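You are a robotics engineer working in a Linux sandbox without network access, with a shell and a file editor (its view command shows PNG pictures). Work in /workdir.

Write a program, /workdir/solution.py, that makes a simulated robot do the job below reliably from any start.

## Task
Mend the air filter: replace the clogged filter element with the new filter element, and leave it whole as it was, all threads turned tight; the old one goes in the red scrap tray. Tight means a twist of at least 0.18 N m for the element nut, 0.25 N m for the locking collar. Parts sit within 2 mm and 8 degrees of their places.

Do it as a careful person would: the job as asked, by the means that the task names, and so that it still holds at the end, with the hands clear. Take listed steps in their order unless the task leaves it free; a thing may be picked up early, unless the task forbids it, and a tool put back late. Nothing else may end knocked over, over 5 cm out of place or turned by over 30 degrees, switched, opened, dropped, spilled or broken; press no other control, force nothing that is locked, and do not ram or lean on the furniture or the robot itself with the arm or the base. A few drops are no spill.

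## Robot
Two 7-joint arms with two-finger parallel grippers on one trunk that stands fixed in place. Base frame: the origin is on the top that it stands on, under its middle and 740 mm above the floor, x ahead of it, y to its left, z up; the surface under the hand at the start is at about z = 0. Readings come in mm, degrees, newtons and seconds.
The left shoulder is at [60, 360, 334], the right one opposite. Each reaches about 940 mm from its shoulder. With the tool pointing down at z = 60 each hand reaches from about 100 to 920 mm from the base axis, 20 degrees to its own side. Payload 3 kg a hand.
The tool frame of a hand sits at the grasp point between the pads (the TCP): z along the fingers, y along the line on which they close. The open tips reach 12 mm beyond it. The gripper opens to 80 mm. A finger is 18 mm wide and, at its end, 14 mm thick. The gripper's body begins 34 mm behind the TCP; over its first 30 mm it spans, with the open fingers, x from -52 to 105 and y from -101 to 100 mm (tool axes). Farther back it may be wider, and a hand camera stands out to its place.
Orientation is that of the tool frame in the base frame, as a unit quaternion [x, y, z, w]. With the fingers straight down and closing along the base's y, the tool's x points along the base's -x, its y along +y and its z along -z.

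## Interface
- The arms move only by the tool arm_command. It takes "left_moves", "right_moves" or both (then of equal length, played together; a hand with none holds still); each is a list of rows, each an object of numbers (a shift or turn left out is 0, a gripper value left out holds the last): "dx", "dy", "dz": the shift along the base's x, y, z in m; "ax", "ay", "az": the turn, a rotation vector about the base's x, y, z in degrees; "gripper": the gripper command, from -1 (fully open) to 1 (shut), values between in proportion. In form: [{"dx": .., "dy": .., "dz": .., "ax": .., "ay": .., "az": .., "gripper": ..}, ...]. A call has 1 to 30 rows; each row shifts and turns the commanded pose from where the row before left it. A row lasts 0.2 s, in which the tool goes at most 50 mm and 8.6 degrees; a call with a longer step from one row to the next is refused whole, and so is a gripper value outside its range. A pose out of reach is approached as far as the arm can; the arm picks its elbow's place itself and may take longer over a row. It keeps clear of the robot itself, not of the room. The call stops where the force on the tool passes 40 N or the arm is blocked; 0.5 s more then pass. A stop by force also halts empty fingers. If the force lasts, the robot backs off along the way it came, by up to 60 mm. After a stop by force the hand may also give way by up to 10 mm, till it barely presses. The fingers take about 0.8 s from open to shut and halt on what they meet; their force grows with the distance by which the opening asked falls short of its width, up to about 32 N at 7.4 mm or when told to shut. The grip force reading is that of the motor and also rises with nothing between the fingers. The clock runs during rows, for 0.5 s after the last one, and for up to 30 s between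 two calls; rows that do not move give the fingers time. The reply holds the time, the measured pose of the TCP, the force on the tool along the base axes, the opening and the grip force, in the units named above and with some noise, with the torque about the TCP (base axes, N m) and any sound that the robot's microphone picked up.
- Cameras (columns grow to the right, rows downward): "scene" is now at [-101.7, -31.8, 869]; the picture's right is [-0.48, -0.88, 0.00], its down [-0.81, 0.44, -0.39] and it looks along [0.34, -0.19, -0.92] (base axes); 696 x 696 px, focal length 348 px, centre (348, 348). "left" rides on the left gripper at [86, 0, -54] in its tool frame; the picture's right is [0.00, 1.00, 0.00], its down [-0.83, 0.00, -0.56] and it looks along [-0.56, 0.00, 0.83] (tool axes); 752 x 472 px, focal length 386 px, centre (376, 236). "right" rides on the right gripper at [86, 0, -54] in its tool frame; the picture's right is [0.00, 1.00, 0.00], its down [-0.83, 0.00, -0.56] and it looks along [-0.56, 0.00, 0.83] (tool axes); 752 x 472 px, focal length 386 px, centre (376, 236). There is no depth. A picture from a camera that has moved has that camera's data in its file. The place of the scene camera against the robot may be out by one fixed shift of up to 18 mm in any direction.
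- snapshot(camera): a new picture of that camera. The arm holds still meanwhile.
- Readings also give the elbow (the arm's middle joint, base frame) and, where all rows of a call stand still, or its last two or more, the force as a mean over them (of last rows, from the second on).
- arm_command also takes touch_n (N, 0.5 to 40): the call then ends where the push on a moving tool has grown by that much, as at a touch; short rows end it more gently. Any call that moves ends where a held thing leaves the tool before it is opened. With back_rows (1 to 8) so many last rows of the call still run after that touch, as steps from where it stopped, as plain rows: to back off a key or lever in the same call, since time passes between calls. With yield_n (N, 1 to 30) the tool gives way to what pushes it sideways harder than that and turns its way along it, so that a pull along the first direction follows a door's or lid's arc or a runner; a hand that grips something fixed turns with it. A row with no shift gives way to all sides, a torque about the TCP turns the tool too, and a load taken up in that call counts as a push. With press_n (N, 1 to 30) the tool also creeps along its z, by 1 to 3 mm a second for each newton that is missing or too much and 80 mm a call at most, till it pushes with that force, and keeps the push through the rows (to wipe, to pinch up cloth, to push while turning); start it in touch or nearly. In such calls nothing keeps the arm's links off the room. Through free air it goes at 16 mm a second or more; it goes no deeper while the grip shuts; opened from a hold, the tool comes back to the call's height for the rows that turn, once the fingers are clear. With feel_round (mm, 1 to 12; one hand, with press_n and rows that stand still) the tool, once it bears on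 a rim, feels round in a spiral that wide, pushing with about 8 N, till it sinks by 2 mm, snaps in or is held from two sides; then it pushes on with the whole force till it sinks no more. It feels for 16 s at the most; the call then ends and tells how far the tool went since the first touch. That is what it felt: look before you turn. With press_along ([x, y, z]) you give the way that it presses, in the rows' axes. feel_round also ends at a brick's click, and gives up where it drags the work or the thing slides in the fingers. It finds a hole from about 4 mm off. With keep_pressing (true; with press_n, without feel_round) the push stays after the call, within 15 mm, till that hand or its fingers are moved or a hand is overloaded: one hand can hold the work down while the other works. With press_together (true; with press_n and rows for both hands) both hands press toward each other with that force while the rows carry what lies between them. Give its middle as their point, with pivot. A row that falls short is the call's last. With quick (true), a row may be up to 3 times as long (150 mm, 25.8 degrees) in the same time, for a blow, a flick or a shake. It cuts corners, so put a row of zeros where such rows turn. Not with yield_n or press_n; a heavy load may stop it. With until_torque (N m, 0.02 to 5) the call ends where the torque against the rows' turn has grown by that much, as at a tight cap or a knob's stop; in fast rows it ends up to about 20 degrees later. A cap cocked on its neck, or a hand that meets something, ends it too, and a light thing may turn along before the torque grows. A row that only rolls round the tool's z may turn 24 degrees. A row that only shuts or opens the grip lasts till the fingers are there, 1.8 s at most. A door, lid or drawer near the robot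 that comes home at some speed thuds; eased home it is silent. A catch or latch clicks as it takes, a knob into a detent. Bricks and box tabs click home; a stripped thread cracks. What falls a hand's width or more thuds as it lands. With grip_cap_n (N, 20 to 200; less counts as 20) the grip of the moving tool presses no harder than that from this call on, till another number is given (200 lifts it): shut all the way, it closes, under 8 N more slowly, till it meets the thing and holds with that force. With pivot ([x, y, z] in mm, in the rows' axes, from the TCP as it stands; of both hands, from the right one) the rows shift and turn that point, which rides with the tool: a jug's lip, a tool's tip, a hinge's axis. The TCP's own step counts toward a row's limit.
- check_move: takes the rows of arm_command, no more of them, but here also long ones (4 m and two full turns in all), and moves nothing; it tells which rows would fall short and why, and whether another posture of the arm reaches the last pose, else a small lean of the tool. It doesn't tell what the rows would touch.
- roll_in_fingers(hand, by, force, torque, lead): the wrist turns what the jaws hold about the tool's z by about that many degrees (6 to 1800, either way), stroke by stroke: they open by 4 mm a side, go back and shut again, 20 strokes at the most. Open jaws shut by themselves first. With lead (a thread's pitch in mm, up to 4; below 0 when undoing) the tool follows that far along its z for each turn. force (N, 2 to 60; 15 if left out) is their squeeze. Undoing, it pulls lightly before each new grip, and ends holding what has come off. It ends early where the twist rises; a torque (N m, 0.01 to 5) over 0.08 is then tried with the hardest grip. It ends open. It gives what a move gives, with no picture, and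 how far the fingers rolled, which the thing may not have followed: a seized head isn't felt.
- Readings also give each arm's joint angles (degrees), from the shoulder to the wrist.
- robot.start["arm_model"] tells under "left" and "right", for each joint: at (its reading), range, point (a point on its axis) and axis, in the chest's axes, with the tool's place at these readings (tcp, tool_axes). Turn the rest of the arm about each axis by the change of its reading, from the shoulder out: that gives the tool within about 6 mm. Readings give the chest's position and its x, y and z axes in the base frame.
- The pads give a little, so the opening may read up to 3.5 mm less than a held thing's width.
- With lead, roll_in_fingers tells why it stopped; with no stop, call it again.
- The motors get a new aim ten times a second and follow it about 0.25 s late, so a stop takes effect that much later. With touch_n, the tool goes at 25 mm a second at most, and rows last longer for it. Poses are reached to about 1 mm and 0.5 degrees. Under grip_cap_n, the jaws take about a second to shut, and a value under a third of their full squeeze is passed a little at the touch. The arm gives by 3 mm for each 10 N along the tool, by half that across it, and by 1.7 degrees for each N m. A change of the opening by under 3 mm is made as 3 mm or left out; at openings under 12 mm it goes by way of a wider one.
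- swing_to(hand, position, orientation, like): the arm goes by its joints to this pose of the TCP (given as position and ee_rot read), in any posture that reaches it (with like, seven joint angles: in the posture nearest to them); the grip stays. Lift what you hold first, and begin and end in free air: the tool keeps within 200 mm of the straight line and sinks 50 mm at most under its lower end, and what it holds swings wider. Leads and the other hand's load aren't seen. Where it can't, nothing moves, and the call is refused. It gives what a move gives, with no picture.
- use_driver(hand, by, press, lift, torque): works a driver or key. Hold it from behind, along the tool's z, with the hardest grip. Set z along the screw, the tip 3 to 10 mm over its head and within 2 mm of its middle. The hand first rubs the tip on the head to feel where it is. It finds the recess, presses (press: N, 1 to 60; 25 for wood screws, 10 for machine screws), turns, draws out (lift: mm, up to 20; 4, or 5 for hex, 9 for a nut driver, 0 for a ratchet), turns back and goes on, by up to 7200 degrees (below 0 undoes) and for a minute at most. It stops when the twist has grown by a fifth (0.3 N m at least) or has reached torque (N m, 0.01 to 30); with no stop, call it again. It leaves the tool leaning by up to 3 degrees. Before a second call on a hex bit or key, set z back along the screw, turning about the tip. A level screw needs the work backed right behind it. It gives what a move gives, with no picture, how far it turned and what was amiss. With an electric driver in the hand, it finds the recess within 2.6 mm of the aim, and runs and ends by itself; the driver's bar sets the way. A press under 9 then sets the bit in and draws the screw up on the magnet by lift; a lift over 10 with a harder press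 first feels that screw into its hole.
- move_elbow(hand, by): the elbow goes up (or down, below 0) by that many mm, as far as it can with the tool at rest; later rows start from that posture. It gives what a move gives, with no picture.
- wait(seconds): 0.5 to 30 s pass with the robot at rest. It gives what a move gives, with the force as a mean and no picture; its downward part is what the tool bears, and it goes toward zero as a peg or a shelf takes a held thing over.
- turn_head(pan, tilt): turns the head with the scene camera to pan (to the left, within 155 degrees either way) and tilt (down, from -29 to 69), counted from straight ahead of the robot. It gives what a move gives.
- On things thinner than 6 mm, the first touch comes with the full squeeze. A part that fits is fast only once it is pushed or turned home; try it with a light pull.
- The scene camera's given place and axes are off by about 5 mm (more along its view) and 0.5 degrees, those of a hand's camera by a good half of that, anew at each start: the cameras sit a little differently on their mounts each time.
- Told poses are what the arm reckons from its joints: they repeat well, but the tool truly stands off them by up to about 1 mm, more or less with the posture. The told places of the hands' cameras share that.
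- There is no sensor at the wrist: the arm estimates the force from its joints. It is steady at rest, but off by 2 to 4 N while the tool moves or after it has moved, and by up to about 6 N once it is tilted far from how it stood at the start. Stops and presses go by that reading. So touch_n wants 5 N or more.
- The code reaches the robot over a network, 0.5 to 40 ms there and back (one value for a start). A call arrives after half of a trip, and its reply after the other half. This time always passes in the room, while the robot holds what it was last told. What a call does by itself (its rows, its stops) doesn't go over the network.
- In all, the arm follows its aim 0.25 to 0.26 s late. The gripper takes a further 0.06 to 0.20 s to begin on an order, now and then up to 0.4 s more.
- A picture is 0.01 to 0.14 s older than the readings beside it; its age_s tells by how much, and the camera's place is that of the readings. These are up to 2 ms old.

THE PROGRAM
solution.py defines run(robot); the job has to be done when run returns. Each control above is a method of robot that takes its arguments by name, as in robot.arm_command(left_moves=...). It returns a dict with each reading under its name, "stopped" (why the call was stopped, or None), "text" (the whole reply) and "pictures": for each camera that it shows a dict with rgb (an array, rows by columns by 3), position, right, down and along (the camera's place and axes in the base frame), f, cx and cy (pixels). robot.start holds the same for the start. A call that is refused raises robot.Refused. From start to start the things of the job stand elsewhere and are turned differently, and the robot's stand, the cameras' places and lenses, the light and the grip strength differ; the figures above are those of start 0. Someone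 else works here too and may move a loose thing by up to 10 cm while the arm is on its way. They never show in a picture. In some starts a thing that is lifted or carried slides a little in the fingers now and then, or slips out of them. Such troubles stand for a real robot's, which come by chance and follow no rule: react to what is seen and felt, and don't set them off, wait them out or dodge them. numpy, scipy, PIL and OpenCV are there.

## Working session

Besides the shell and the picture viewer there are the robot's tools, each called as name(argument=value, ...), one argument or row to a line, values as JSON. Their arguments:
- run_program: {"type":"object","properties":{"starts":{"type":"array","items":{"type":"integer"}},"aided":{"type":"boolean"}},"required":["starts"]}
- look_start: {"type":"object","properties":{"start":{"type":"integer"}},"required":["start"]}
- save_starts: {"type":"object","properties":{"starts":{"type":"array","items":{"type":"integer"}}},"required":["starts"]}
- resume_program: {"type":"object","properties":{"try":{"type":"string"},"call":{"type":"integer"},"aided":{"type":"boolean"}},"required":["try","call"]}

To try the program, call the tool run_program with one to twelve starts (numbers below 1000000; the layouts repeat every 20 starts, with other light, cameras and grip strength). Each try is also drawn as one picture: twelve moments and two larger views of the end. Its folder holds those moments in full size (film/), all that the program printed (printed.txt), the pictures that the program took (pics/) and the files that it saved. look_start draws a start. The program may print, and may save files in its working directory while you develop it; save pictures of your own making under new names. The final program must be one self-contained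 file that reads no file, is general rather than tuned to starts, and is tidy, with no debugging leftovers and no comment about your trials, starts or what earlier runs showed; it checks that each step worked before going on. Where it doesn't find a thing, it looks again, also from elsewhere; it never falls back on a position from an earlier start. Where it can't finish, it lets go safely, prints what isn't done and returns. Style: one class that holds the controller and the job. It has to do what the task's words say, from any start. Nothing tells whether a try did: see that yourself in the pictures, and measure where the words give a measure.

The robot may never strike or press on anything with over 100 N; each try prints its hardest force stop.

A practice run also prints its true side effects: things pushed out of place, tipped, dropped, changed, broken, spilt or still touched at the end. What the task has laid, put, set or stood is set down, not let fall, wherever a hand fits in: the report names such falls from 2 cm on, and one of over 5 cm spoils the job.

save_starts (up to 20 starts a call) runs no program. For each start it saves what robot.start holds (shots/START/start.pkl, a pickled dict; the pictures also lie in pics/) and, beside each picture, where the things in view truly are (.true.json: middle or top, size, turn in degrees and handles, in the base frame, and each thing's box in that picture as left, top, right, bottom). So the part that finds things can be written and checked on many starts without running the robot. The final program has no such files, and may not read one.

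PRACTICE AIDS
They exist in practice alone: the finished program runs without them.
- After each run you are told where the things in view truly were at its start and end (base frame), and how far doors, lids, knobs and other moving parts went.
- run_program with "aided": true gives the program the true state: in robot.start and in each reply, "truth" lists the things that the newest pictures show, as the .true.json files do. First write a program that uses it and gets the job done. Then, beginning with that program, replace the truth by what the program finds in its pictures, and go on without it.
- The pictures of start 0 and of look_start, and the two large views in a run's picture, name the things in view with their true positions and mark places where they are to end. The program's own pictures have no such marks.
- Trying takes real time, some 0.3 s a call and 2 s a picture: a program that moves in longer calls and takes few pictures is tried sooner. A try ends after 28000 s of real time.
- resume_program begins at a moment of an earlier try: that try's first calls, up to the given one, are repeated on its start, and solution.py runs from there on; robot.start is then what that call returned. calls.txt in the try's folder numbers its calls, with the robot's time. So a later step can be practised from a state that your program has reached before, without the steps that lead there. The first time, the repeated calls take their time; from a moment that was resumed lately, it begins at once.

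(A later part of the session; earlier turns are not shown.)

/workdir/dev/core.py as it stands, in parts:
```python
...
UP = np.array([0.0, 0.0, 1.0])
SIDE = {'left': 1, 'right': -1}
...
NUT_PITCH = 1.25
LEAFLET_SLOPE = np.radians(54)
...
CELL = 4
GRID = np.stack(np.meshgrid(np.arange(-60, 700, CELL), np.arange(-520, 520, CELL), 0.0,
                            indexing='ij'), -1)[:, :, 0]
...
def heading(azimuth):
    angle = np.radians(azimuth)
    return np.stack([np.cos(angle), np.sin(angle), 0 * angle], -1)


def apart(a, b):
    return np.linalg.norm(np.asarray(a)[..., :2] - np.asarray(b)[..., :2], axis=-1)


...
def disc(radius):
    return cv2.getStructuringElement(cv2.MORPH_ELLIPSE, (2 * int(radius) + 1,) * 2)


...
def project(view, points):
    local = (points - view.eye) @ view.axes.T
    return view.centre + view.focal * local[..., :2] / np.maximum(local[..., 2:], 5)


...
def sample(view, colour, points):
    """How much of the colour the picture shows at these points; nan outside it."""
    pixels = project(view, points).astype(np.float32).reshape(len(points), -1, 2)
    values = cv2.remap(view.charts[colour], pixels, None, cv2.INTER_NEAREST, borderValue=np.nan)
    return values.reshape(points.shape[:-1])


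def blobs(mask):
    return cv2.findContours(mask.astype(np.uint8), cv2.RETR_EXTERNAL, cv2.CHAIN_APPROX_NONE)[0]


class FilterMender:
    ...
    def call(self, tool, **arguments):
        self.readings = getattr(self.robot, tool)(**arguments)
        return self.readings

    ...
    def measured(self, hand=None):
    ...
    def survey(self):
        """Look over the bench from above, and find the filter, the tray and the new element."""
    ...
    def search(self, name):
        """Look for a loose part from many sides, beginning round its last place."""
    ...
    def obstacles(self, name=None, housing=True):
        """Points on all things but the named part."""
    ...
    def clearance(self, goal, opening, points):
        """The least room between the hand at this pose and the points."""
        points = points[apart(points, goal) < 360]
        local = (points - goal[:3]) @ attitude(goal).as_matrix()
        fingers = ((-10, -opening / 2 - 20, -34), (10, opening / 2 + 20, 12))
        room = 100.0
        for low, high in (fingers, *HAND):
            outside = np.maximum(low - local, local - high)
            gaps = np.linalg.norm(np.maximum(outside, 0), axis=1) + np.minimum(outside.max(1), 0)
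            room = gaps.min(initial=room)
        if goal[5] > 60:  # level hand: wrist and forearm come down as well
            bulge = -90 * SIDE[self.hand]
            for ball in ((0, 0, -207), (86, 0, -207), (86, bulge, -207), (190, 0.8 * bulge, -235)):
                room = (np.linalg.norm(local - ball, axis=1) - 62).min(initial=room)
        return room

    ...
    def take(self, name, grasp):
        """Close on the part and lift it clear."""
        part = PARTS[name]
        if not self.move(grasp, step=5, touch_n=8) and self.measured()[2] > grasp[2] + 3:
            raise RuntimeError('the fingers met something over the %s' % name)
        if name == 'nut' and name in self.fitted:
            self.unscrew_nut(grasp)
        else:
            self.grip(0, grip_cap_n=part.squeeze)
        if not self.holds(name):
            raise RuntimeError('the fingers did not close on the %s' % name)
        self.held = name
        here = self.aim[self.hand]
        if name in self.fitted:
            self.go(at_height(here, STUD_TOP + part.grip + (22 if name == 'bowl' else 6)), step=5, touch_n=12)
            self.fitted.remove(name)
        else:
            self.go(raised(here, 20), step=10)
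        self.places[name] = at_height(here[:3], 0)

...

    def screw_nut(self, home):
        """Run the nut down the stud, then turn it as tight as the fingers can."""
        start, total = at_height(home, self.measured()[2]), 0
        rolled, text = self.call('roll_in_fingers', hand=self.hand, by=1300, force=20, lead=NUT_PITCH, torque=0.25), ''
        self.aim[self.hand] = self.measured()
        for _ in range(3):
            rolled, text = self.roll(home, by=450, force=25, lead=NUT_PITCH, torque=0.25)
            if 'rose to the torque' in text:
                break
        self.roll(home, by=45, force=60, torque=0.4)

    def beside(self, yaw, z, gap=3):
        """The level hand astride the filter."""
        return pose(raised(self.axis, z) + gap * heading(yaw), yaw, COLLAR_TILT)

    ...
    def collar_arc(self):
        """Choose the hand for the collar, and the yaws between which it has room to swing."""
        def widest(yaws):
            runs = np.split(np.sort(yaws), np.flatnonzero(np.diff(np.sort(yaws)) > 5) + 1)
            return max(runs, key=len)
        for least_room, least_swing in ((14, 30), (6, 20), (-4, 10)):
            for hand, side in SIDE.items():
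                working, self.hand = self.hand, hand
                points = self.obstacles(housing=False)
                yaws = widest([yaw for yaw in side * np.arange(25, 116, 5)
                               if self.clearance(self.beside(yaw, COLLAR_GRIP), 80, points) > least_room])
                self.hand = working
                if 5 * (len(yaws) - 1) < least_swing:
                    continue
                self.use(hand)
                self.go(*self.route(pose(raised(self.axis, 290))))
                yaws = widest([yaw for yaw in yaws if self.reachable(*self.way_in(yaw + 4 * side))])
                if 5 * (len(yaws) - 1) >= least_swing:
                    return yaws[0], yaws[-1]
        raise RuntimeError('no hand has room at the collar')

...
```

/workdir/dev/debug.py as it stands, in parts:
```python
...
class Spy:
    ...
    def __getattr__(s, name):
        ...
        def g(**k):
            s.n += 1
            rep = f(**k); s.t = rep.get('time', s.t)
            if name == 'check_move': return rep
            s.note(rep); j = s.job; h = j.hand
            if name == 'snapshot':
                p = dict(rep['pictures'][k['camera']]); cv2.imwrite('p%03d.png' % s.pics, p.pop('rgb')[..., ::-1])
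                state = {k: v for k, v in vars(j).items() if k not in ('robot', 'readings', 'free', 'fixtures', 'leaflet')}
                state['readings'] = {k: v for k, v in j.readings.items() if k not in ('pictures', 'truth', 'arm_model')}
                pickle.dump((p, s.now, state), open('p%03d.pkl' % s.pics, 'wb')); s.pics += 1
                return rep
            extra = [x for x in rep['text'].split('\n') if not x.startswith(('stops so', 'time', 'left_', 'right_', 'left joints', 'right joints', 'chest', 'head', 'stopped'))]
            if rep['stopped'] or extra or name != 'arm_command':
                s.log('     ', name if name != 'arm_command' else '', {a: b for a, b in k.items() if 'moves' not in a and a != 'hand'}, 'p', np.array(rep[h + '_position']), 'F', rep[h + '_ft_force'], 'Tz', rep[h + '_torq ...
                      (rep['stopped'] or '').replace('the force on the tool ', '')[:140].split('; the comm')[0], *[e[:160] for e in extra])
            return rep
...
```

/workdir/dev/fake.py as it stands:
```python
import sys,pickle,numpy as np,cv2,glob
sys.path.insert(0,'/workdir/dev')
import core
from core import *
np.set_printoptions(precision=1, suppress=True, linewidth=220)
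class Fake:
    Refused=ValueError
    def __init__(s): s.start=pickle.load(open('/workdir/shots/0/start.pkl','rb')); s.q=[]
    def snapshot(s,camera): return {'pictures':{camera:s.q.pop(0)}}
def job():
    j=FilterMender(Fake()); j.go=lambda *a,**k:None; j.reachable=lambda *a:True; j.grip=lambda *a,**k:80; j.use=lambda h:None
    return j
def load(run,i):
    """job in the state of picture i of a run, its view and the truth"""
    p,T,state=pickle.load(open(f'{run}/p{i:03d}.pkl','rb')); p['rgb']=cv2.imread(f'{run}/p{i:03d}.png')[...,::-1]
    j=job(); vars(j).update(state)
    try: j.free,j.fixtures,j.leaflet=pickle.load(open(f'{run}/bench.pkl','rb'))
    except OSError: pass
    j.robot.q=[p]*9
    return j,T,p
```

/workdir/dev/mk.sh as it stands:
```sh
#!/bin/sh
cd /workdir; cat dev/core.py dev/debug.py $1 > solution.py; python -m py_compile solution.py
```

```bash
cd /workdir; cut -c1-260 runs/020_start0/log.txt | head -50; echo; tail -12 runs/020_start2/log.txt | cut -c1-300; echo; tail -12 runs/020_start5/log.txt | cut -c1-300
```

```text
   0    0.0 >> survey left
  24   16.7    calibrate left [280.1 -40.    0. ] [0.58, -2.86, 1.66, 0.1, 0.28, 0.03] true [280.0, -40.0, 58.0]
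  24   16.7    leaflet (array([ 519.2, -365. ,    0. ]), array([532.7,  69.8,   0. ])) ([618.0, -143.0, 133.0], -92.0) fixtures 1054
  24   16.7 >> turn_collar left
  28   18.5    look p008 [ 409.7  -30.9  300.  -176.     0.     0. ] tray [ 1.2 -0.8]; new element [-0.1 -2.3]
  48   23.5    collar_arc left (np.int64(25), np.int64(105))
  70   58.0    stroke 80.0 True F [-1.8, -1.2, 8.8] 152.0
  91   93.9    stroke 80.0 True F [-2.0, -0.5, 1.5] 111.0
 126  149.4    stroke 80.0 True F [-5.0, -0.6, 1.0] -128.0
 127  150.7        {'touch_n': 7} p [279.4 -37.1  65.9] F [-3.2, -1.5, 0.5] Tz 0.32 w 57.9 stopped in row 4 (left hand): changed by as much as was asked
 133  160.1    stroke 80.0 True F [-3.0, -0.9, 1.8] -47.0
 137  169.2    done {'collar': ([280.0, -40.0, 63.0], -48.0, 0)} {'collar': np.float64(1119.9439280760578)}
 137  169.2 >> bring bowl bench left
 139  169.2    plan left [280.1 -40.  152.  -46.2   0.    0. ]
 146  175.6 >> take bowl [280.1 -40.  152.  -46.2   0.    0. ] left
 149  183.9    held bowl [ 1.  -0.5 41.6  1. ] tcp [279.9 -40.2 244.6] w 37.8
 153  185.5    look p009 [152.3 107.9 241.  -52.4   0.    0. ] tray [-0.9  3.7]
 155  189.6        {'touch_n': 6} p [179.6  71.9  96.6] F [-0.1, -0.6, 1.5] Tz -0.05 w 37.8 stopped in row 9 (left hand): changed by as much as was asked
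 158  191.8    look p010 [179.6  71.9 137.6 -52.2  -0.1  -0.1] bowl [0.4 0.2]; new element [ 1.6 -1.2]
 158  191.8    done {'bowl': ([178.0, 72.0, 55.0], -96.0, 0)} 
 158  191.8 >> bring nut bench left
 159  195.6    !! FAIL in plan : no hand can bring the nut to the bench
 159  195.6 >> empty_hand right
 160  197.2       wait {'seconds': 1.0} p [ 429.6 -360.2  599.6] F [-1.4, -1.6, 0.8] Tz 0.07 w 80.0 
 162  198.6    !! FAIL in plan : no hand can bring the nut to the bench
 162  198.6 >> empty_hand right
 163  200.2       wait {'seconds': 1.0} p [ 429.6 -360.2  599.6] F [-1.5, -1.5, 0.5] Tz 0.07 w 80.0 
 165  201.6    !! FAIL in plan : no hand can bring the nut to the bench
 165  201.6 >> empty_hand right
 166  203.1       wait {'seconds': 1.0} p [ 429.6 -360.2  599.6] F [-1.5, -1.4, 0.5] Tz 0.06 w 80.0 
 168  204.6    !! FAIL in plan : no hand can bring the nut to the bench
 168  204.6 >> empty_hand right
 169  206.1       wait {'seconds': 1.0} p [ 429.6 -360.2  599.6] F [-1.3, -1.7, 0.7] Tz 0.06 w 80.0 
 171  207.6    !! FAIL in plan : no hand can bring the nut to the bench
 171  207.6 >> empty_hand right
 172  209.1       wait {'seconds': 1.0} p [ 429.6 -360.2  599.6] F [-1.2, -1.7, 0.5] Tz 0.08 w 80.0 
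 174  210.6    !! FAIL in plan : no hand can bring the nut to the bench
 174  210.6 >> empty_hand right
 175  212.1       wait {'seconds': 1.0} p [ 429.6 -360.2  599.6] F [-1.5, -1.4, 0.7] Tz 0.07 w 80.0 
 177  213.6    !! FAIL in bring : the nut could not be brought to the bench
 177  213.6 >> empty_hand right
 178  215.1       wait {'seconds': 1.0} p [ 429.6 -360.2  599.6] F [-1.3, -1.6, 0.4] Tz 0.09 w 80.0 
 180  216.5 END cpu 2 {'new element': ([292.0, -195.0, 18.0], 57.0, 0), 'bowl': ([178.0, 72.0, 55.0], -96.0, 0), 'guard': ([178.0, 73.0, 44.0], -96.0, 0), 'nut': ([280.0, -40.0, 129.0], -90.0, 0), 'collar': ([178.0, 73.0, 9.0], -54.0, 0), 'leaflet': ([618.0, -

 154  128.7    stroke 41.0 True F [-1.3, 1.7, 4.4] -45.0
 189  173.6    stroke 40.0 True F [-3.6, -1.0, 2.0] -164.0
 196  181.5    stroke 40.0 True F [-2.9, 0.5, -1.0] -123.0
 224  216.6    stroke 40.0 True F [-1.3, -0.5, -0.2] 76.0
 240  237.8        {'touch_n': 7} p [180.9  58.1  65.7] F [-0.5, 1.1, -0.8] Tz -0.07 w 58.0 stopped in row 4 (right hand): changed by as much as was asked
 250  248.4        {'touch_n': 7} p [181.3  57.9  65.5] F [-1.8, 0.0, -0.4] Tz -0.31 w 58.0 stopped in row 3 (right hand): changed by as much as was asked
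 260  259.9        {'touch_n': 7} p [181.   57.8  65.6] F [-1.8, 0.3, 2.6] Tz -0.25 w 58.0 stopped in row 4 (right hand): changed by as much as was asked
 262  262.1        {} p [182.2  53.5  63.6] F [-1.0, 1.3, 1.5] Tz -0.33 w 80.0 stopped in row 3 (right hand): the arm was blocked the right forearm leant on something, up to 34 N
 262  262.1    !! FAIL in turn_collar : the right hand did not get through
 262  262.1 >> empty_hand right
 263  263.6       wait {'seconds': 1.0} p [182.3  53.5  63.6] F [-1.0, 1.3, 1.5] Tz -0.33 w 80.0 
 265  266.8 END cpu 2 {'new element': ([9.0, -104.0, 18.0], 151.0, 0), 'bowl': ([180.0, 60.0, 111.0], -90.0, 0), 'guard': ([180.0, 60.0, 100.0], -90.0, 0), 'nut': ([180.0, 60.0, 129.0], -90.0, 0), 'collar': ([180.0, 60.0, 63.0], -84.0, 0), 'leaflet': ([392.0, 115.0, 133.0], -85.0, 0), 'baffle': ([18

   0    0.0 >> survey left
  24   17.3    calibrate left [280.   60.2   0. ] [-0.78, 0.21, 0.21, 0.04, -0.09, -0.01] true [280.0, 60.0, 58.0]
  24   17.3    leaflet (array([ 668., -361.,    0.]), array([668., 254.,   0.])) ([525.0, -33.0, 133.0], -93.0) fixtures 1210
  24   17.3 >> turn_collar left
  28   19.2    look p008 [ 409.7   69.2  300.  -176.     0.     0. ] tray [1.7 3.4]
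  48   24.3    collar_arc left (np.int64(25), np.int64(105))
  53   33.3    !! MOVED leaflet [525.0, -33.0, 133.0] -> [547.0, -78.0, 133.0] tilt 0 yaw -93.0 -97.0
  53   33.3        {} p [283.1  61.3  60.4] F [-1.5, -1.5, 3.4] Tz -0.22 w 72.0 stopped in row 6 (left hand): the arm was blocked the left wrist leant on something, up to 16 N
  53   33.3    !! FAIL in stroke : the left hand did not get through
  55   39.7 >> empty_hand left
  56   41.2       wait {'seconds': 1.0} p [281.1  61.1 289.8] F [0.3, 1.1, -0.2] Tz -0.09 w 80.0 
  58   42.6 END cpu 1 {'new element': ([192.0, 12.0, 18.0], 13.0, 0), 'bowl': ([280.0, 60.0, 111.0], -90.0, 0), 'guard': ([280.0, 60.0, 100.0], -90.0, 0), 'nut': ([280.0, 60.0, 129.0], -90.0, 0), 'collar': ([280.0, 60.0, 58.0], -90.0, 0), 'leaflet': ([547.0, -78.0, 133.0], -97.0, 0), 'baffle': ([280
```

```bash
cd /workdir; cat > dev/maps.py <<'E'
import sys; sys.path.insert(0,"dev")
from fake import *
out=[]
for run in sys.argv[1:]:
    seen, wood, red = (np.zeros(GRID.shape[:2], bool) for _ in range(3))
    j=job()
    for i in range(2):
        _,T,p=load(run,i); j.robot.q=[p]
        view=j.snapshot()
        clear = project(view, GRID)[..., 1] < 325
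        shown = sample(view, 'wood', GRID)
        seen |= clear & ~np.isnan(shown)
        wood |= clear & (shown > 0.5)
        red |= clear & (sample(view, 'red', GRID) > 0.3)
    im=np.zeros((*seen.shape,3),np.uint8); im[seen]=(255,255,255); im[wood]=(60,120,180); im[red]=(0,0,255)
    free,fix,L=pickle.load(open(run+'/bench.pkl','rb'))
    for q in fix:
        a,b=int((q[0]+60)/4),int((q[1]+520)/4)
        if 0<=a<190 and 0<=b<260 and q[2]<20: im[a,b]=(255,0,0)
    im=im[::-1,::-1]
    a=cv2.resize(p['rgb'][::-1,::-1,::-1],None,fx=190/472,fy=190/472,interpolation=cv2.INTER_AREA)
    out.append(np.hstack([a,im]))
if len(out)%2: out.append(out[-1]*0)
cv2.imwrite('/tmp/o.png',cv2.resize(np.vstack([np.hstack(out[i:i+2]) for i in range(0,len(out),2)]),None,fx=1.3,fy=1.3))
E
python dev/maps.py runs/020_start*; grep -h "leaflet (" runs/020_start*/log.txt | cut -c1-150; grep -h "arc\|calib" runs/020_start*/log.txt; sed -n 1,22p runs/020_start2/log.txt | cut -c1-250; grep -B8 -A4 "did not close" runs/020_start7/log.txt | cut -c1-250
```

```text
  24   16.7    leaflet (array([ 519.2, -365. ,    0. ]), array([532.7,  69.8,   0. ])) ([618.0, -143.0, 133.0], -92.0) fixtures 1054
  24   16.9    leaflet (array([ 396., -337.,    0.]), array([396., 113.,   0.])) ([492.0, -107.0, 133.0], -89.0) fixtures 997
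  24   17.0    leaflet (array([ 318.2, -128.9,    0. ]), array([278.1, 334.4,   0. ])) ([391.0, 114.0, 133.0], -85.0) fixtures 856
  24   17.3    leaflet (array([ 387.8, -197. ,    0. ]), array([392.3, 268. ,   0. ])) ([478.0, 30.0, 133.0], -91.0) fixtures 968
  24   17.7    leaflet (array([ 417.9, -220.3,    0. ]), array([527.1, 216.3,   0. ])) ([559.0, -35.0, 133.0], -104.0) fixtures 925
  24   17.3    leaflet (array([ 668., -361.,    0.]), array([668., 254.,   0.])) ([525.0, -33.0, 133.0], -93.0) fixtures 1210
  24   17.6    leaflet (array([ 475.4, -224.8,    0. ]), array([416.4, 206.2,   0. ])) ([533.0, 13.0, 133.0], -82.0) fixtures 914
  24   17.9    leaflet (array([ 459.8, -273. ,    0. ]), array([464.2, 177. ,   0. ])) ([554.0, -50.0, 133.0], -91.0) fixtures 941
  24   16.7    calibrate left [280.1 -40.    0. ] [0.58, -2.86, 1.66, 0.1, 0.28, 0.03] true [280.0, -40.0, 58.0]
  48   23.5    collar_arc left (np.int64(25), np.int64(105))
  24   16.9    calibrate left [230.4   9.4   0. ] [1.08, 2.27, 0.79, 0.27, 0.09, 0.01] true [230.0, 10.0, 58.0]
  41   25.2    collar_arc left (np.int64(60), np.int64(100))
  24   17.0    calibrate left [178.7  59.3   0. ] [2.79, -2.39, 1.56, 0.09, 0.22, 0.03] true [180.0, 60.0, 58.0]
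  72   31.8    collar_arc right (np.int64(-95), np.int64(-55))
  87   40.7    calibrate right [179.6  60.4   0. ] [-1.83, 1.14, 0.97, 0.25, -0.04, -0.01] true [180.0, 60.0, 58.0]
  24   17.3    calibrate left [280.1  10.5   0. ] [-0.84, -1.16, 0.75, 0.06, 0.02, -0.0] true [280.0, 10.0, 58.0]
  45   25.2    collar_arc left (np.int64(80), np.int64(110))
  24   17.7    calibrate left [279.3  59.5   0. ] [-0.97, 0.29, -0.74, -0.09, 0.24, 0.01] true [280.0, 60.0, 58.0]
  46   24.6    collar_arc left (np.int64(35), np.int64(105))
  24   17.3    calibrate left [280.   60.2   0. ] [-0.78, 0.21, 0.21, 0.04, -0.09, -0.01] true [280.0, 60.0, 58.0]
  48   24.3    collar_arc left (np.int64(25), np.int64(105))
  24   17.6    calibrate left [229.5   9.8   0. ] [-1.68, -4.11, 0.97, 0.03, 0.13, -0.0] true [230.0, 10.0, 58.0]
  36   24.6    collar_arc left (np.int64(55), np.int64(85))
  24   17.9    calibrate left [280.8  60.    0. ] [-2.99, 2.04, -0.77, -0.08, 0.13, -0.0] true [280.0, 60.0, 58.0]
  40   24.8    collar_arc left (np.int64(65), np.int64(95))
   0    0.0 >> survey left
  24   17.0    calibrate left [178.7  59.3   0. ] [2.79, -2.39, 1.56, 0.09, 0.22, 0.03] true [180.0, 60.0, 58.0]
  24   17.0    leaflet (array([ 318.2, -128.9,    0. ]), array([278.1, 334.4,   0. ])) ([391.0, 114.0, 133.0], -85.0) fixtures 856
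  24   17.0 >> turn_collar left
  28   18.8    look p008 [ 308.4   68.4  300.  -176.     0.     0. ] tray [-1.8  1.6]; new element [-4.7 -1.1]
  72   31.8    collar_arc right (np.int64(-95), np.int64(-55))
  87   40.7    calibrate right [179.6  60.4   0. ] [-1.83, 1.14, 0.97, 0.25, -0.04, -0.01] true [180.0, 60.0, 58.0]
 140  111.6    stroke 40.0 True F [0.0, 1.3, -0.2] -126.0
 154  128.7    stroke 41.0 True F [-1.3, 1.7, 4.4] -45.0
 189  173.6    stroke 40.0 True F [-3.6, -1.0, 2.0] -164.0
 196  181.5    stroke 40.0 True F [-2.9, 0.5, -1.0] -123.0
 224  216.6    stroke 40.0 True F [-1.3, -0.5, -0.2] 76.0
 240  237.8        {'touch_n': 7} p [180.9  58.1  65.7] F [-0.5, 1.1, -0.8] Tz -0.07 w 58.0 stopped in row 4 (right hand): changed by as much as was asked
 250  248.4        {'touch_n': 7} p [181.3  57.9  65.5] F [-1.8, 0.0, -0.4] Tz -0.31 w 58.0 stopped in row 3 (right hand): changed by as much as was asked
 260  259.9        {'touch_n': 7} p [181.   57.8  65.6] F [-1.8, 0.3, 2.6] Tz -0.25 w 58.0 stopped in row 4 (right hand): changed by as much as was asked
 262  262.1        {} p [182.2  53.5  63.6] F [-1.0, 1.3, 1.5] Tz -0.33 w 80.0 stopped in row 3 (right hand): the arm was blocked the right forearm leant on something, up to 34 N
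 262  262.1    !! FAIL in turn_collar : the right hand did not get through
 262  262.1 >> empty_hand right
 263  263.6       wait {'seconds': 1.0} p [182.3  53.5  63.6] F [-1.0, 1.3, 1.5] Tz -0.33 w 80.0 
 265  266.8 END cpu 2 {'new element': ([9.0, -104.0, 18.0], 151.0, 0), 'bowl': ([180.0, 60.0, 111.0], -90.0, 0), 'guard': ([180.0, 60.0, 100.0], -90.0, 0), 'nut': ([180.0, 60.0, 129.0], -90.0, 0), 'collar': ([180.0, 60.0, 63.0], -84.0, 0), 'leaflet':
 246  284.1        {'touch_n': 7} p [279.8  63.1  65. ] F [-2.8, 0.7, -1.9] Tz 0.03 w 57.9 stopped in row 3 (left hand): changed by as much as was asked
 252  290.9    stroke 30.0 True F [-4.8, -1.4, -2.3] -115.0
 253  292.1        {'touch_n': 7} p [279.6  63.   65.1] F [-2.1, -1.1, -2.8] Tz -0.19 w 57.9 stopped in row 3 (left hand): changed by as much as was asked
 261  301.1        {'touch_n': 7} p [279.9  63.4  65.3] F [-1.1, -0.9, -1.7] Tz -0.03 w 58.2 stopped in row 2 (left hand): changed by as much as was asked
 274  319.2    done {'collar': ([280.0, 60.0, 63.0], -54.0, 0)} {'collar': np.float64(1108.648360010373)}
 274  319.2 >> bring bowl bench left
 276  319.2    plan left [280.8  60.  152.  -53.6   0.    0. ]
 283  325.5 >> take bowl [280.8  60.  152.  -53.6   0.    0. ] left
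 285  329.2    !! FAIL in take : the fingers did not close on the bowl
 285  329.2 >> empty_hand left
 286  330.8       wait {'seconds': 1.0} p [281.   60.  151.1] F [-0.5, 0.5, 0.4] Tz 0.09 w 42.9 
 290  333.0    plan left [280.8  60.  152.  -68.6   0.    0. ]
 295  337.2 >> take bowl [280.8  60.  152.  -68.6   0.    0. ] left
```

View /tmp/o.png

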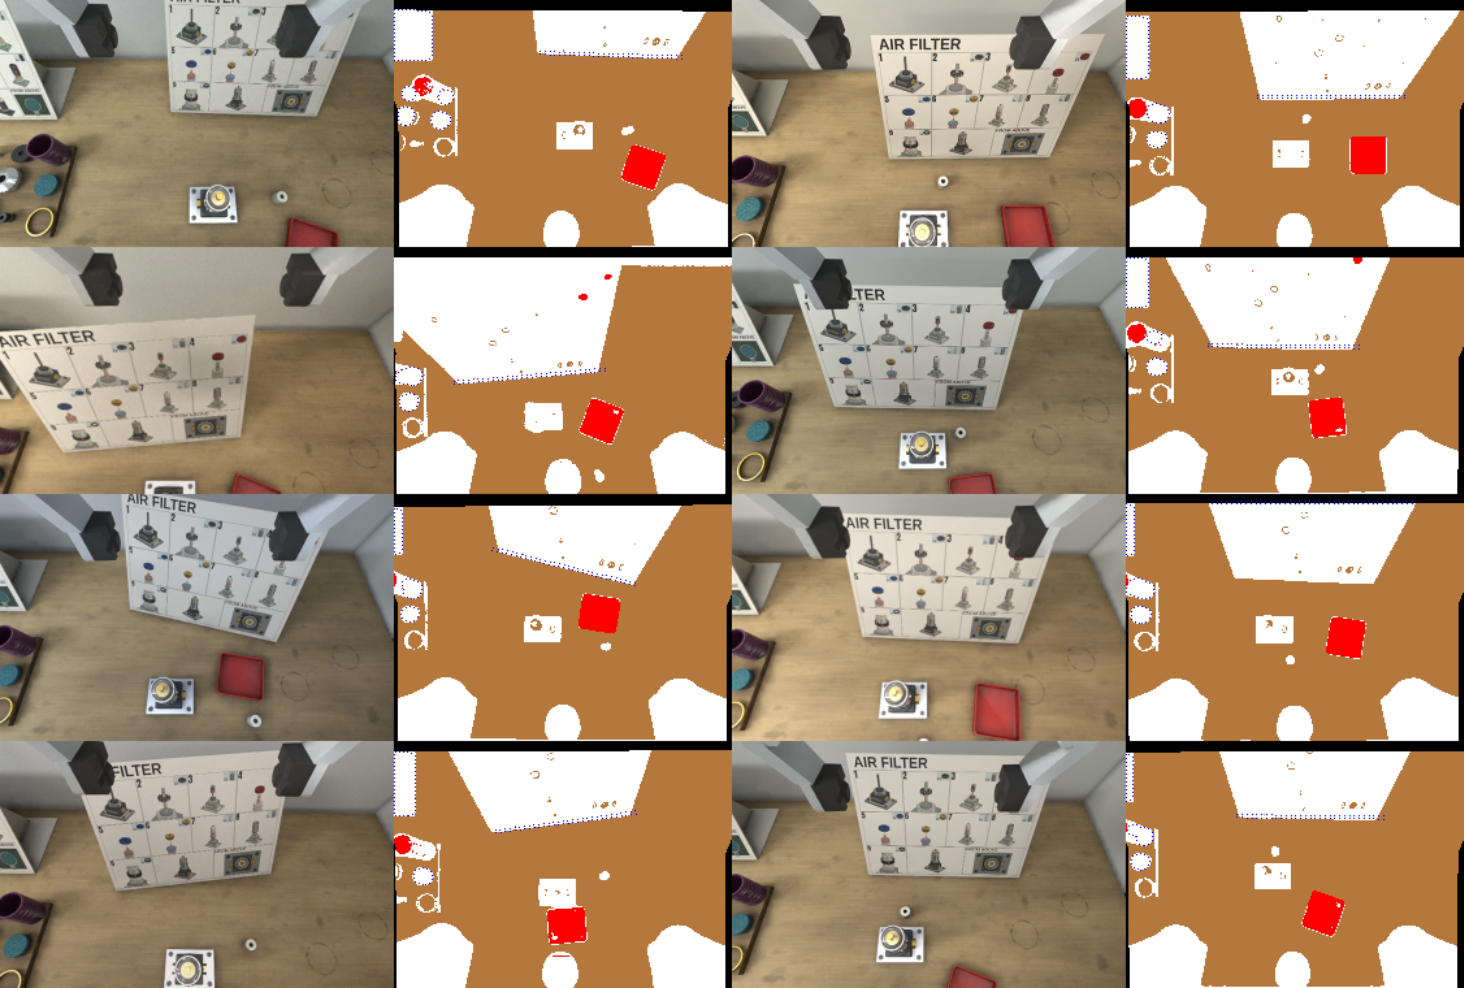

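View /workdir/runs/020_start2/film.png

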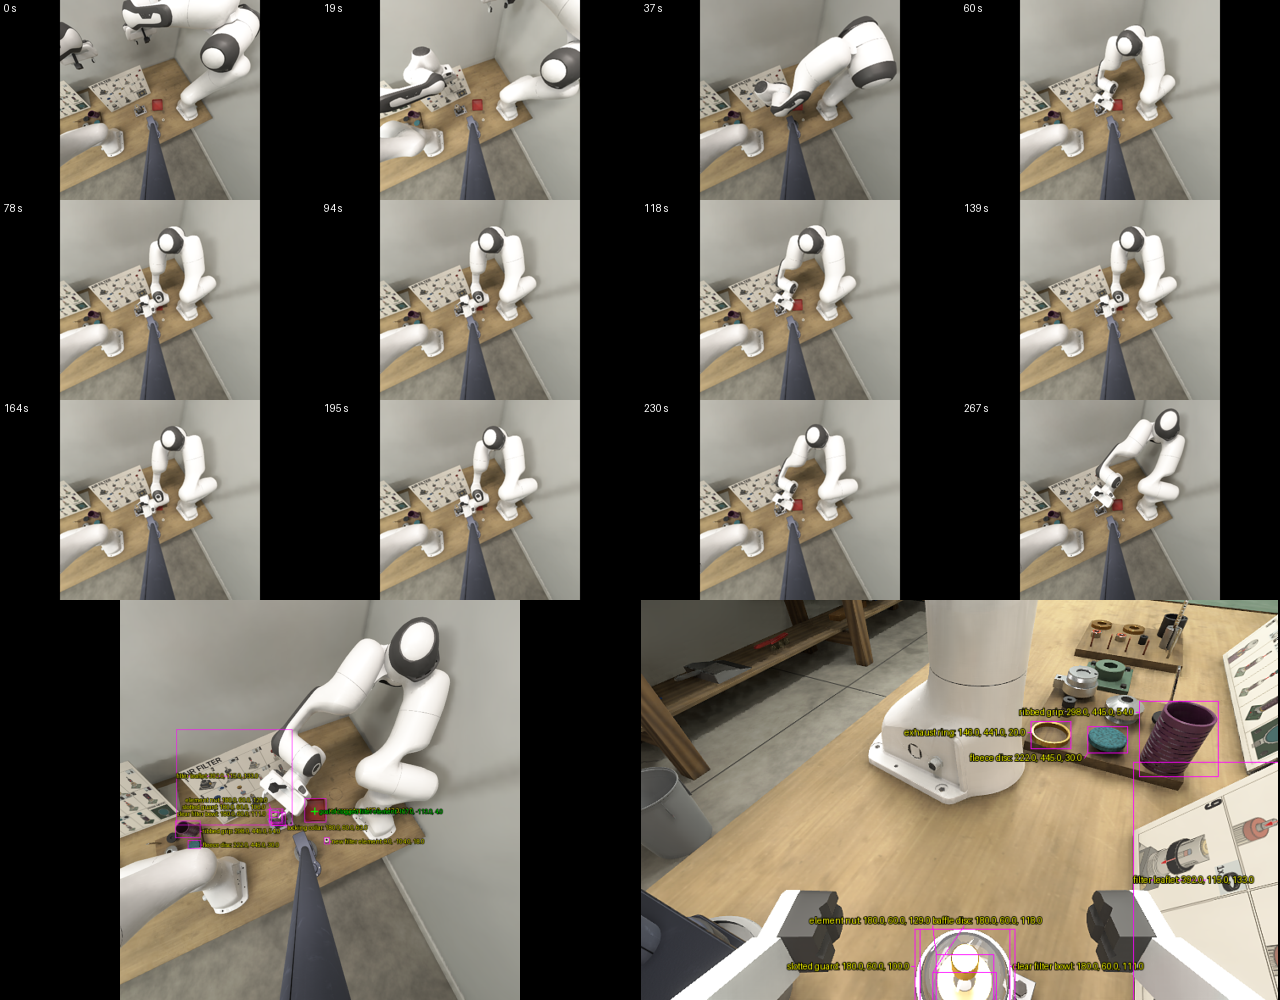

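```bash
cd /workdir; cat > dev/ed.py <<'E'
import re
class Ed:
    def __init__(s,f='/workdir/dev/core.py'): s.f=f; s.s=open(f).read()
    def rep(s,a,b):
        assert s.s.count(a)==1,(s.s.count(a),a); s.s=s.s.replace(a,b)
    def method(s,name,text):
        """replace a whole method (text may hold several, or be empty)"""
        m=re.search(r'^(    @\w+\n)?    def %s\(.*?(?=^    def |^    @|^    # -----|^\n\ndef |\Z)'%name,s.s,re.S|re.M); assert m,name
        tail='' if s.s[m.end():].startswith('\n\ndef') else '\n'
        s.s=s.s[:m.start()]+(text.strip('\n')+'\n'+tail if text else '')+s.s[m.end():]
    def save(s): open(s.f,'w').write(s.s)
E
python - <<'E'
import sys; sys.path.insert(0,'dev')
from ed import Ed
e=Ed()
e.method('map_bench','''
    def map_bench(self, things, wood):
        """Note where the bench is bare, where the leaflet leans and where other work stands."""
        bare = cv2.morphologyEx(wood.astype(np.uint8), cv2.MORPH_CLOSE, disc(1))
        self.free = CELL * cv2.distanceTransform(np.pad(bare, 1), cv2.DIST_L2, 5)[1:-1, 1:-1]
        things = things & (apart(GRID, self.axis) > 85) & (GRID[..., 0] > 170)
        things = cv2.morphologyEx(things.astype(np.uint8), cv2.MORPH_OPEN, disc(22 / CELL))
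        points = [np.zeros((0, 3))]
        for blob in blobs(things):
            edge = GRID[blob[:, 0, 1], blob[:, 0, 0]]
            normals = heading(np.arange(-35, 35.1, 0.5))
            depths = normals @ edge.T
            touching = depths < depths.min(1, keepdims=True) + 6
            best = touching.sum(1).argmax()
            normal, foot = normals[best], edge[touching[best]]
            along = np.cross(UP, normal)
            if np.ptp(foot @ along) > 280:
                slope = normal * np.cos(LEAFLET_SLOPE) + UP * np.sin(LEAFLET_SLOPE)
                self.leaflet = np.array([np.mean(foot @ normal) * normal + s * along + t * slope
                                         for t in np.arange(0, 340, 15)
                                         for s in np.arange(min(foot @ along) - 12, max(foot @ along) + 22, 15)])
                points.append(self.leaflet)
            else:
                points.extend(edge[::3] + z * UP for z in (10, 40, 70, 100))
        self.fixtures = np.vstack(points)
''')
e.rep("        points = self.obstacles(name)\n        ranked","        points = self.obstacles(name, housing=apart(point, self.axis) > 5)\n        ranked")
e.rep("30, 109, 56, 96, 38, 200","30, 109, 56, 97.5, 38, 200")
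e.save()
E
cat > /tmp/t3.py <<'E'
import sys; sys.path.insert(0,"dev")
from fake import *
for run in sys.argv[1:]:
    j=job(); j.robot.q=[load(run,i)[2] for i in range(8)]
    j.survey(); L=j.leaflet; T=load(run,1)[1]
    t=T['leaflet']; a=np.radians(t['yaw']); d=np.array([np.cos(a),np.sin(a)]); n=np.array([-d[1],d[0]])
    F=L[L[:,2]==0][:,:2]-t['centre'][:2]
    print(run,F[0]@d,F[-1]@d,F[0]@n,F[-1]@n,t['size'])
    for hand,side in SIDE.items():
        j.hand=hand; pts=j.obstacles(housing=False)
        print('  ',hand,*['%d:%d'%(y,j.clearance(j.beside(y*side,61),80,pts)) for y in range(25,116,10)])
E
python /tmp/t3.py runs/020_start*; head -c 600 runs/020_start2/calls.txt; cat dev/kin.py; cat dev/drawarm.py | head -30
```

```text
1 2.0 s arm_command
2 2.7 s arm_command
3 4.6 s arm_command
4 4.6 s snapshot
5 6.0 s arm_command
6 6.0 s snapshot
7 6.1 s check_move
8 8.2 s arm_command
9 8.2 s snapshot
10 8.3 s check_move
11 9.0 s arm_command
12 9.0 s snapshot
13 9.1 s check_move
14 10.2 s arm_command
15 10.2 s snapshot
16 10.3 s check_move
17 13.0 s arm_command
18 13.0 s snapshot
19 13.1 s check_move
20 15.8 s arm_command
21 15.8 s snapshot
22 15.9 s check_move
23 17.0 s arm_command
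24 17.0 s snapshot
25 17.9 s arm_command
26 17.9 s check_move
27 18.8 s arm_command
28 18.8 s snapshot
29 23.8 s arm_command
30 23.8 s check_moimport numpy as np, pickle
from scipy.spatial.transform import Rotation as Rot
class Arm:
    def __init__(s, start, h):
        m = start['arm_model'][h]
        C = np.array(start['chest axes']).T; c = np.array(start['chest position'])
        s.at = np.array(m['at']); s.rng = np.array(m['range'])
        s.pt = np.array(m['point']) @ C.T + c
        s.ax = np.array(m['axis']) @ C.T; s.ax /= np.linalg.norm(s.ax, axis=1)[:, None]
        s.tcp = C @ m['tcp'] + c
        s.R = C @ np.array(m['tool_axes']).T
    def fk(s, q):
        R = np.eye(3); t = np.zeros(3); P = []; A = []
        for p, a, d in zip(s.pt, s.ax, np.radians(np.array(q) - s.at)):
            P.append(R @ p + t); A.append(R @ a)
            K = np.array([[0, -a[2], a[1]], [a[2], 0, -a[0]], [-a[1], a[0], 0]])
            r = np.eye(3) + np.sin(d) * K + (1 - np.cos(d)) * K @ K
            t = t + R @ (p - r @ p); R = R @ r
        return R @ s.tcp + t, R @ s.R, np.array(P), np.array(A)
    def ik(s, p, R, q0, it=80):
        q = np.array(q0, float)
        for _ in range(it):
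            t, Rt, P, A = s.fk(q)
            e = np.r_[(p - t) / 300, Rot.from_matrix(R @ Rt.T).as_rotvec()]
            if np.linalg.norm(e) < 1e-4: return q
            J = np.vstack([np.cross(A, t - P).T / 300, A.T])
            dq = J.T @ np.linalg.solve(J @ J.T + 1e-3 * np.eye(6), e)
            dq *= min(1, 0.4 / np.abs(dq).max())
            q = np.clip(q + np.degrees(dq), s.rng[:, 0] + 1, s.rng[:, 1] - 1)
        return None
def side(az, tilt):
    """tool z toward azimuth az, dipping by tilt; camera (tool x) up"""
    a, t = np.radians([az, tilt])
    z = np.array([np.cos(a) * np.cos(t), np.sin(a) * np.cos(t), -np.sin(t)])
    x = np.array([np.cos(a) * np.sin(t), np.sin(a) * np.sin(t), np.cos(t)])
    return np.c_[x, np.cross(z, x), z]
if __name__ == '__main__':
    np.set_printoptions(precision=0, suppress=True, linewidth=200)
    st = pickle.load(open('shots/0/start.pkl', 'rb'))
    rs = np.random.RandomState(0)
    for h, azs in (('left', range(-150, -29, 20)), ('right', range(50, 151, 20))):
        A = Arm(st, h)
        for f in [(280, 60), (280, -40), (180, 60)]:
            for az in azs:
                sols = []
                for k in range(40):
                    q = A.ik(np.array([*f, 58.]), side(az, 8), rs.uniform(A.rng[:, 0], A.rng[:, 1]))
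                    if q is None: continue
                    _, _, P, _ = A.fk(q)
                    mar = np.minimum(q - A.rng[:, 0], A.rng[:, 1] - q).min()
                    if P[4][2] > 120 and P[3][2] > 250: sols.append((mar, q, P[3], P[4]))
                sols.sort(key=lambda x: -x[0])
                print(h, f, az, len(sols), *(sols[0] if sols else []))
import sys,pickle,cv2,numpy as np
sys.path.insert(0,'dev'); from kin import *
def proj(p,X):
    D=np.atleast_2d(X)-p['position']; d=D@p['along']
    return np.c_[p['cx']+p['f']*(D@p['right'])/d,p['cy']+p['f']*(D@p['down'])/d],p['f']/d
st=pickle.load(open('shots/2/start.pkl','rb'))
pic,_,rd=pickle.load(open('runs/014_start2/sc.pkl','rb'))
im=cv2.resize(np.ascontiguousarray(pic['rgb'][...,::-1]),None,fx=2,fy=2,interpolation=cv2.INTER_CUBIC)
for h in ('left','right'):
    A=Arm(st,h); t,R,P,ax=A.fk(rd[h+'_joint angles'])
    print(h,t,P[5],ax[5])
    for X,r,c in [(P[5],55,(0,255,0)),(P[5]+75*ax[5],55,(0,0,255)),(P[5]-75*ax[5],55,(255,0,0)),(P[6],50,(0,255,255)),(P[3],70,(255,0,255))]:
        uv,s=proj(pic,X); cv2.circle(im,tuple((uv[0]*2).astype(int)),int(2*r*s[0]),c,1)
cv2.imwrite('pics/a.png',im[100:950,0:1100])Traceback (most recent call last):
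  File "/tmp/t3.py", line 6, in <module>
    t=T['leaflet']; a=np.radians(t['yaw']); d=np.array([np.cos(a),np.sin(a)]); n=np.array([-d[1],d[0]])
      ~^^^^^^^^^^^
KeyError: 'leaflet'
```

```bash
cd /workdir; sed -i 's/T=load(run,1)\[1\]/T={k:v for i in range(8) for k,v in load(run,i)[1].items()}/' /tmp/t3.py; python /tmp/t3.py runs/020_start*
```

```text
runs/020_start0 212.27866091449107 -207.70534677246087 -93.57913229590659 -89.91398738658957 [420.0, 193.0, 265.0]
   left 25:17 35:36 45:76 55:100 65:100 75:100 85:100 95:100 105:100 115:100
   right 25:11 35:7 45:-7 55:1 65:0 75:0 85:1 95:0 105:0 115:3
runs/020_start1 227.36132845670684 -207.63867154329319 -97.32852432323381 -97.32852432323378 [420.0, 193.0, 265.0]
   left 25:-32 35:-14 45:-2 55:10 65:28 75:42 85:44 95:50 105:58 115:67
   right 25:-30 35:-20 45:-10 55:-12 65:-14 75:-14 85:-9 95:-1 105:15 115:19
runs/020_start2 222.63376347792615 -227.36623652207385 -95.115585591476 -95.11558559147605 [420.0, 193.0, 265.0]
   left 25:-57 35:-47 45:-36 55:-21 65:-8 75:7 85:19 95:26 105:35 115:48
   right 25:-47 35:-35 45:-22 55:0 65:0 75:3 85:5 95:7 105:8 115:7
runs/020_start3 203.611588284819 -216.38841171518104 -91.15024395844057 -91.15024395844056 [420.0, 193.0, 265.0]
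   left 25:-53 35:-51 45:-36 55:-19 65:-3 75:3 85:12 95:21 105:30 115:34
   right 25:-50 35:-53 45:-38 55:-20 65:-12 75:-12 85:-13 95:-14 105:-14 115:-15
runs/020_start4 212.52061655170255 -222.47938344829748 -91.87017615087822 -91.87017615087828 [420.0, 193.0, 265.0]
   left 25:2 35:20 45:52 55:71 65:83 75:93 85:100 95:100 105:100 115:95
   right 25:-18 35:-11 45:-7 55:2 65:4 75:5 85:5 95:5 105:2 115:0
runs/020_start5 212.00465940857862 -207.9313725571057 -89.74748794874853 -97.07749865240757 [420.0, 193.0, 265.0]
   left 25:-32 35:-19 45:5 55:22 65:30 75:42 85:45 95:38 105:33 115:32
   right 25:-40 35:-27 45:-15 55:1 65:12 75:6 85:-2 95:-15 105:-14 115:-14
runs/020_start6 214.38888014143933 -220.54486725159086 -92.94263694457756 -85.35084014435924 [420.0, 193.0, 265.0]
   left 25:-11 35:-6 45:4 55:25 65:27 75:23 85:15 95:11 105:-3 115:-3
   right 25:-8 35:-7 45:-1 55:-1 65:0 75:-3 85:-3 95:-1 105:-7 115:-8
runs/020_start7 199.6782045233446 -220.30580316360738 -95.22702229487341 -91.56187738555636 [420.0, 193.0, 265.0]
   left 25:-19 35:-13 45:-4 55:-1 65:9 75:14 85:12 95:12 105:16 115:23
   right 25:-24 35:-15 45:-15 55:-9 65:-2 75:2 85:3 95:5 105:8 115:10
```

```bash
cd /workdir; grep -h -i "roll" runs/01[5-8]*/printed.txt | cut -c1-420 | head -24; grep -n "roll" dev/exp.py | head
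```

```text
roll | t 258.2 p [279.9, -39.8, 136.9] F [-1.3, -1.3, 0.2] Tz 0.11 w 39.4 gf 0.2  fingers rolled: -970.0 strokes: 6
roll | t 301.8 p [280.6, -39.2, 143.7] F [-2.6, -1.2, -1.5] Tz -0.04 w 24.3 gf 32.1 it has come off its thread and is still held fingers rolled: -550.0 strokes: 4
roll | t 589.4 p [280.2, -40.0, 137.4] F [-0.6, -2.3, -0.3] Tz -0.16 w 38.4 gf 0.0  fingers rolled: 900.0 strokes: 6
roll | t 649.2 p [280.0, -40.1, 136.4] F [-0.9, -0.9, -0.4] Tz 0.06 w 38.1 gf 0.1 the twist at the wrist rose to the torque asked for fingers rolled: 687.0 strokes: 6
roll again | t 660.7 p [280.1, -40.1, 136.2] F [-0.3, -2.2, -0.5] Tz -0.02 w 38.7 gf 0.1 the twist at the wrist rose to the torque asked for fingers rolled: 1.0 strokes: 2
roll again | t 669.6 p [279.9, -39.9, 136.5] F [-0.9, -2.0, -0.9] Tz -0.02 w 38.4 gf 0.1  fingers rolled: 90.0 strokes: 2
roll | t 590.3 p [279.7, -39.5, 137.6] F [-0.6, -1.7, 0.4] Tz -0.01 w 39.4 gf 0.0  fingers rolled: 900.0 strokes: 6
roll | t 670.5 p [280.7, -39.4, 136.5] F [-0.7, -1.8, -0.4] Tz 0.09 w 38.1 gf 0.0 the twist at the wrist rose to the torque asked for fingers rolled: 836.0 strokes: 8
roll | t 712.2 p [280.1, -39.6, 136.8] F [-0.6, -2.0, -0.5] Tz 0.01 w 38.1 gf 0.0 the twist at the wrist rose to the torque asked for fingers rolled: 166.0 strokes: 6
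roll again 0.3 | t 724.2 p [280.1, -39.8, 136.7] F [0.1, -2.0, -1.2] Tz -0.09 w 38.1 gf 0.2 the twist at the wrist rose to the torque asked for fingers rolled: 1.0 strokes: 2
roll again 0.4 | t 740.9 p [280.5, -39.5, 136.8] F [-2.1, -0.7, -0.1] Tz -0.15 w 38.1 gf 0.0  fingers rolled: 60.0 strokes: 3
roll again 0.4 | t 753.3 p [280.8, -39.3, 136.7] F [-1.7, -0.6, -1.1] Tz -0.06 w 39.0 gf 0.1 the twist at the wrist rose to the torque asked for fingers rolled: 11.0 strokes: 2
roll again 0.5 | t 760.8 p [280.5, -40.3, 136.5] F [-1.4, -1.3, -1.7] Tz -0.1 w 37.8 gf 0.1  fingers rolled: 60.0 strokes: 1
roll again 0.6 | t 767.8 p [280.4, -40.0, 136.2] F [-1.2, -1.0, 0.4] Tz -0.01 w 39.0 gf 0.0  fingers rolled: 60.0 strokes: 1
roll again 0.8 | t 781.6 p [280.8, -39.8, 136.6] F [-1.3, -1.6, -0.8] Tz -0.16 w 39.0 gf 0.1  fingers rolled: 60.0 strokes: 1
```

```bash
cd /workdir; python - <<'E'
import sys; sys.path.insert(0,'dev')
from ed import Ed
e=Ed()
e.rep("""            for ball in ((0, 0, -207), (86, 0, -207), (86, bulge, -207), (190, 0.8 * bulge, -235)):
                room = (np.linalg.norm(local - ball, axis=1) - 62).min(initial=room)""",
"""            for ball in ((60, 0, -207), (86, bulge, -207), (190, 0.8 * bulge, -235)):
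                room = (np.linalg.norm(local - ball, axis=1) - 78).min(initial=room)""")
e.rep("((14, 30), (6, 20), (-4, 10))","((10, 30), (4, 20), (-3, 20), (-10, 10))")
e.method('roll','''
    def roll(self, **arguments):
        """Roll the nut in the fingers; gives the angle and the robot's account of it."""
        reply = self.call('roll_in_fingers', hand=self.hand, **arguments)
        self.aim[self.hand] = self.measured()
        return abs(reply.get('fingers rolled', 0)), reply['text']
''')
e.method('unscrew_nut','''
    def unscrew_nut(self):
        turned = 0
        while turned < 4000:
            rolled, text = self.roll(by=-1800, force=32, lead=-NUT_PITCH)
            turned += max(rolled, 500)
            if 'come off' in text:
                self.turns.setdefault('nut', turned)
                return
        raise RuntimeError('the nut did not come off')
''')
e.rep("self.unscrew_nut(grasp)","self.unscrew_nut()")
e.method('screw_nut','''
    def screw_nut(self, home):
        """Run the nut down the stud till it resists twice, then give it the fingers' full twist."""
        turned, stalls = self.roll(by=1200, force=20, lead=NUT_PITCH, torque=0.25)[0], 0
        for _ in range(7):
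            rolled, text = self.roll(by=450, force=30, lead=NUT_PITCH, torque=0.24)
            turned += rolled
            stalls = stalls + 1 if 'rose to the torque' in text else 0
            if stalls >= 2 and rolled < 60 and turned > self.turns['nut'] - 500:
                self.roll(by=40, force=60, torque=0.36)
                return
        raise RuntimeError('the nut did not come tight')
''')
e.save()
d=Ed('dev/debug.py')
d.rep("*[e[:160] for e in extra])","*[e[:160] for e in extra], *([s.now.get('nut', {}).get(k) for k in ('centre', 'yaw')] if 'roll' in name else []))")
d.save()
E
sh dev/mk.sh
```

```text
(no output)
```

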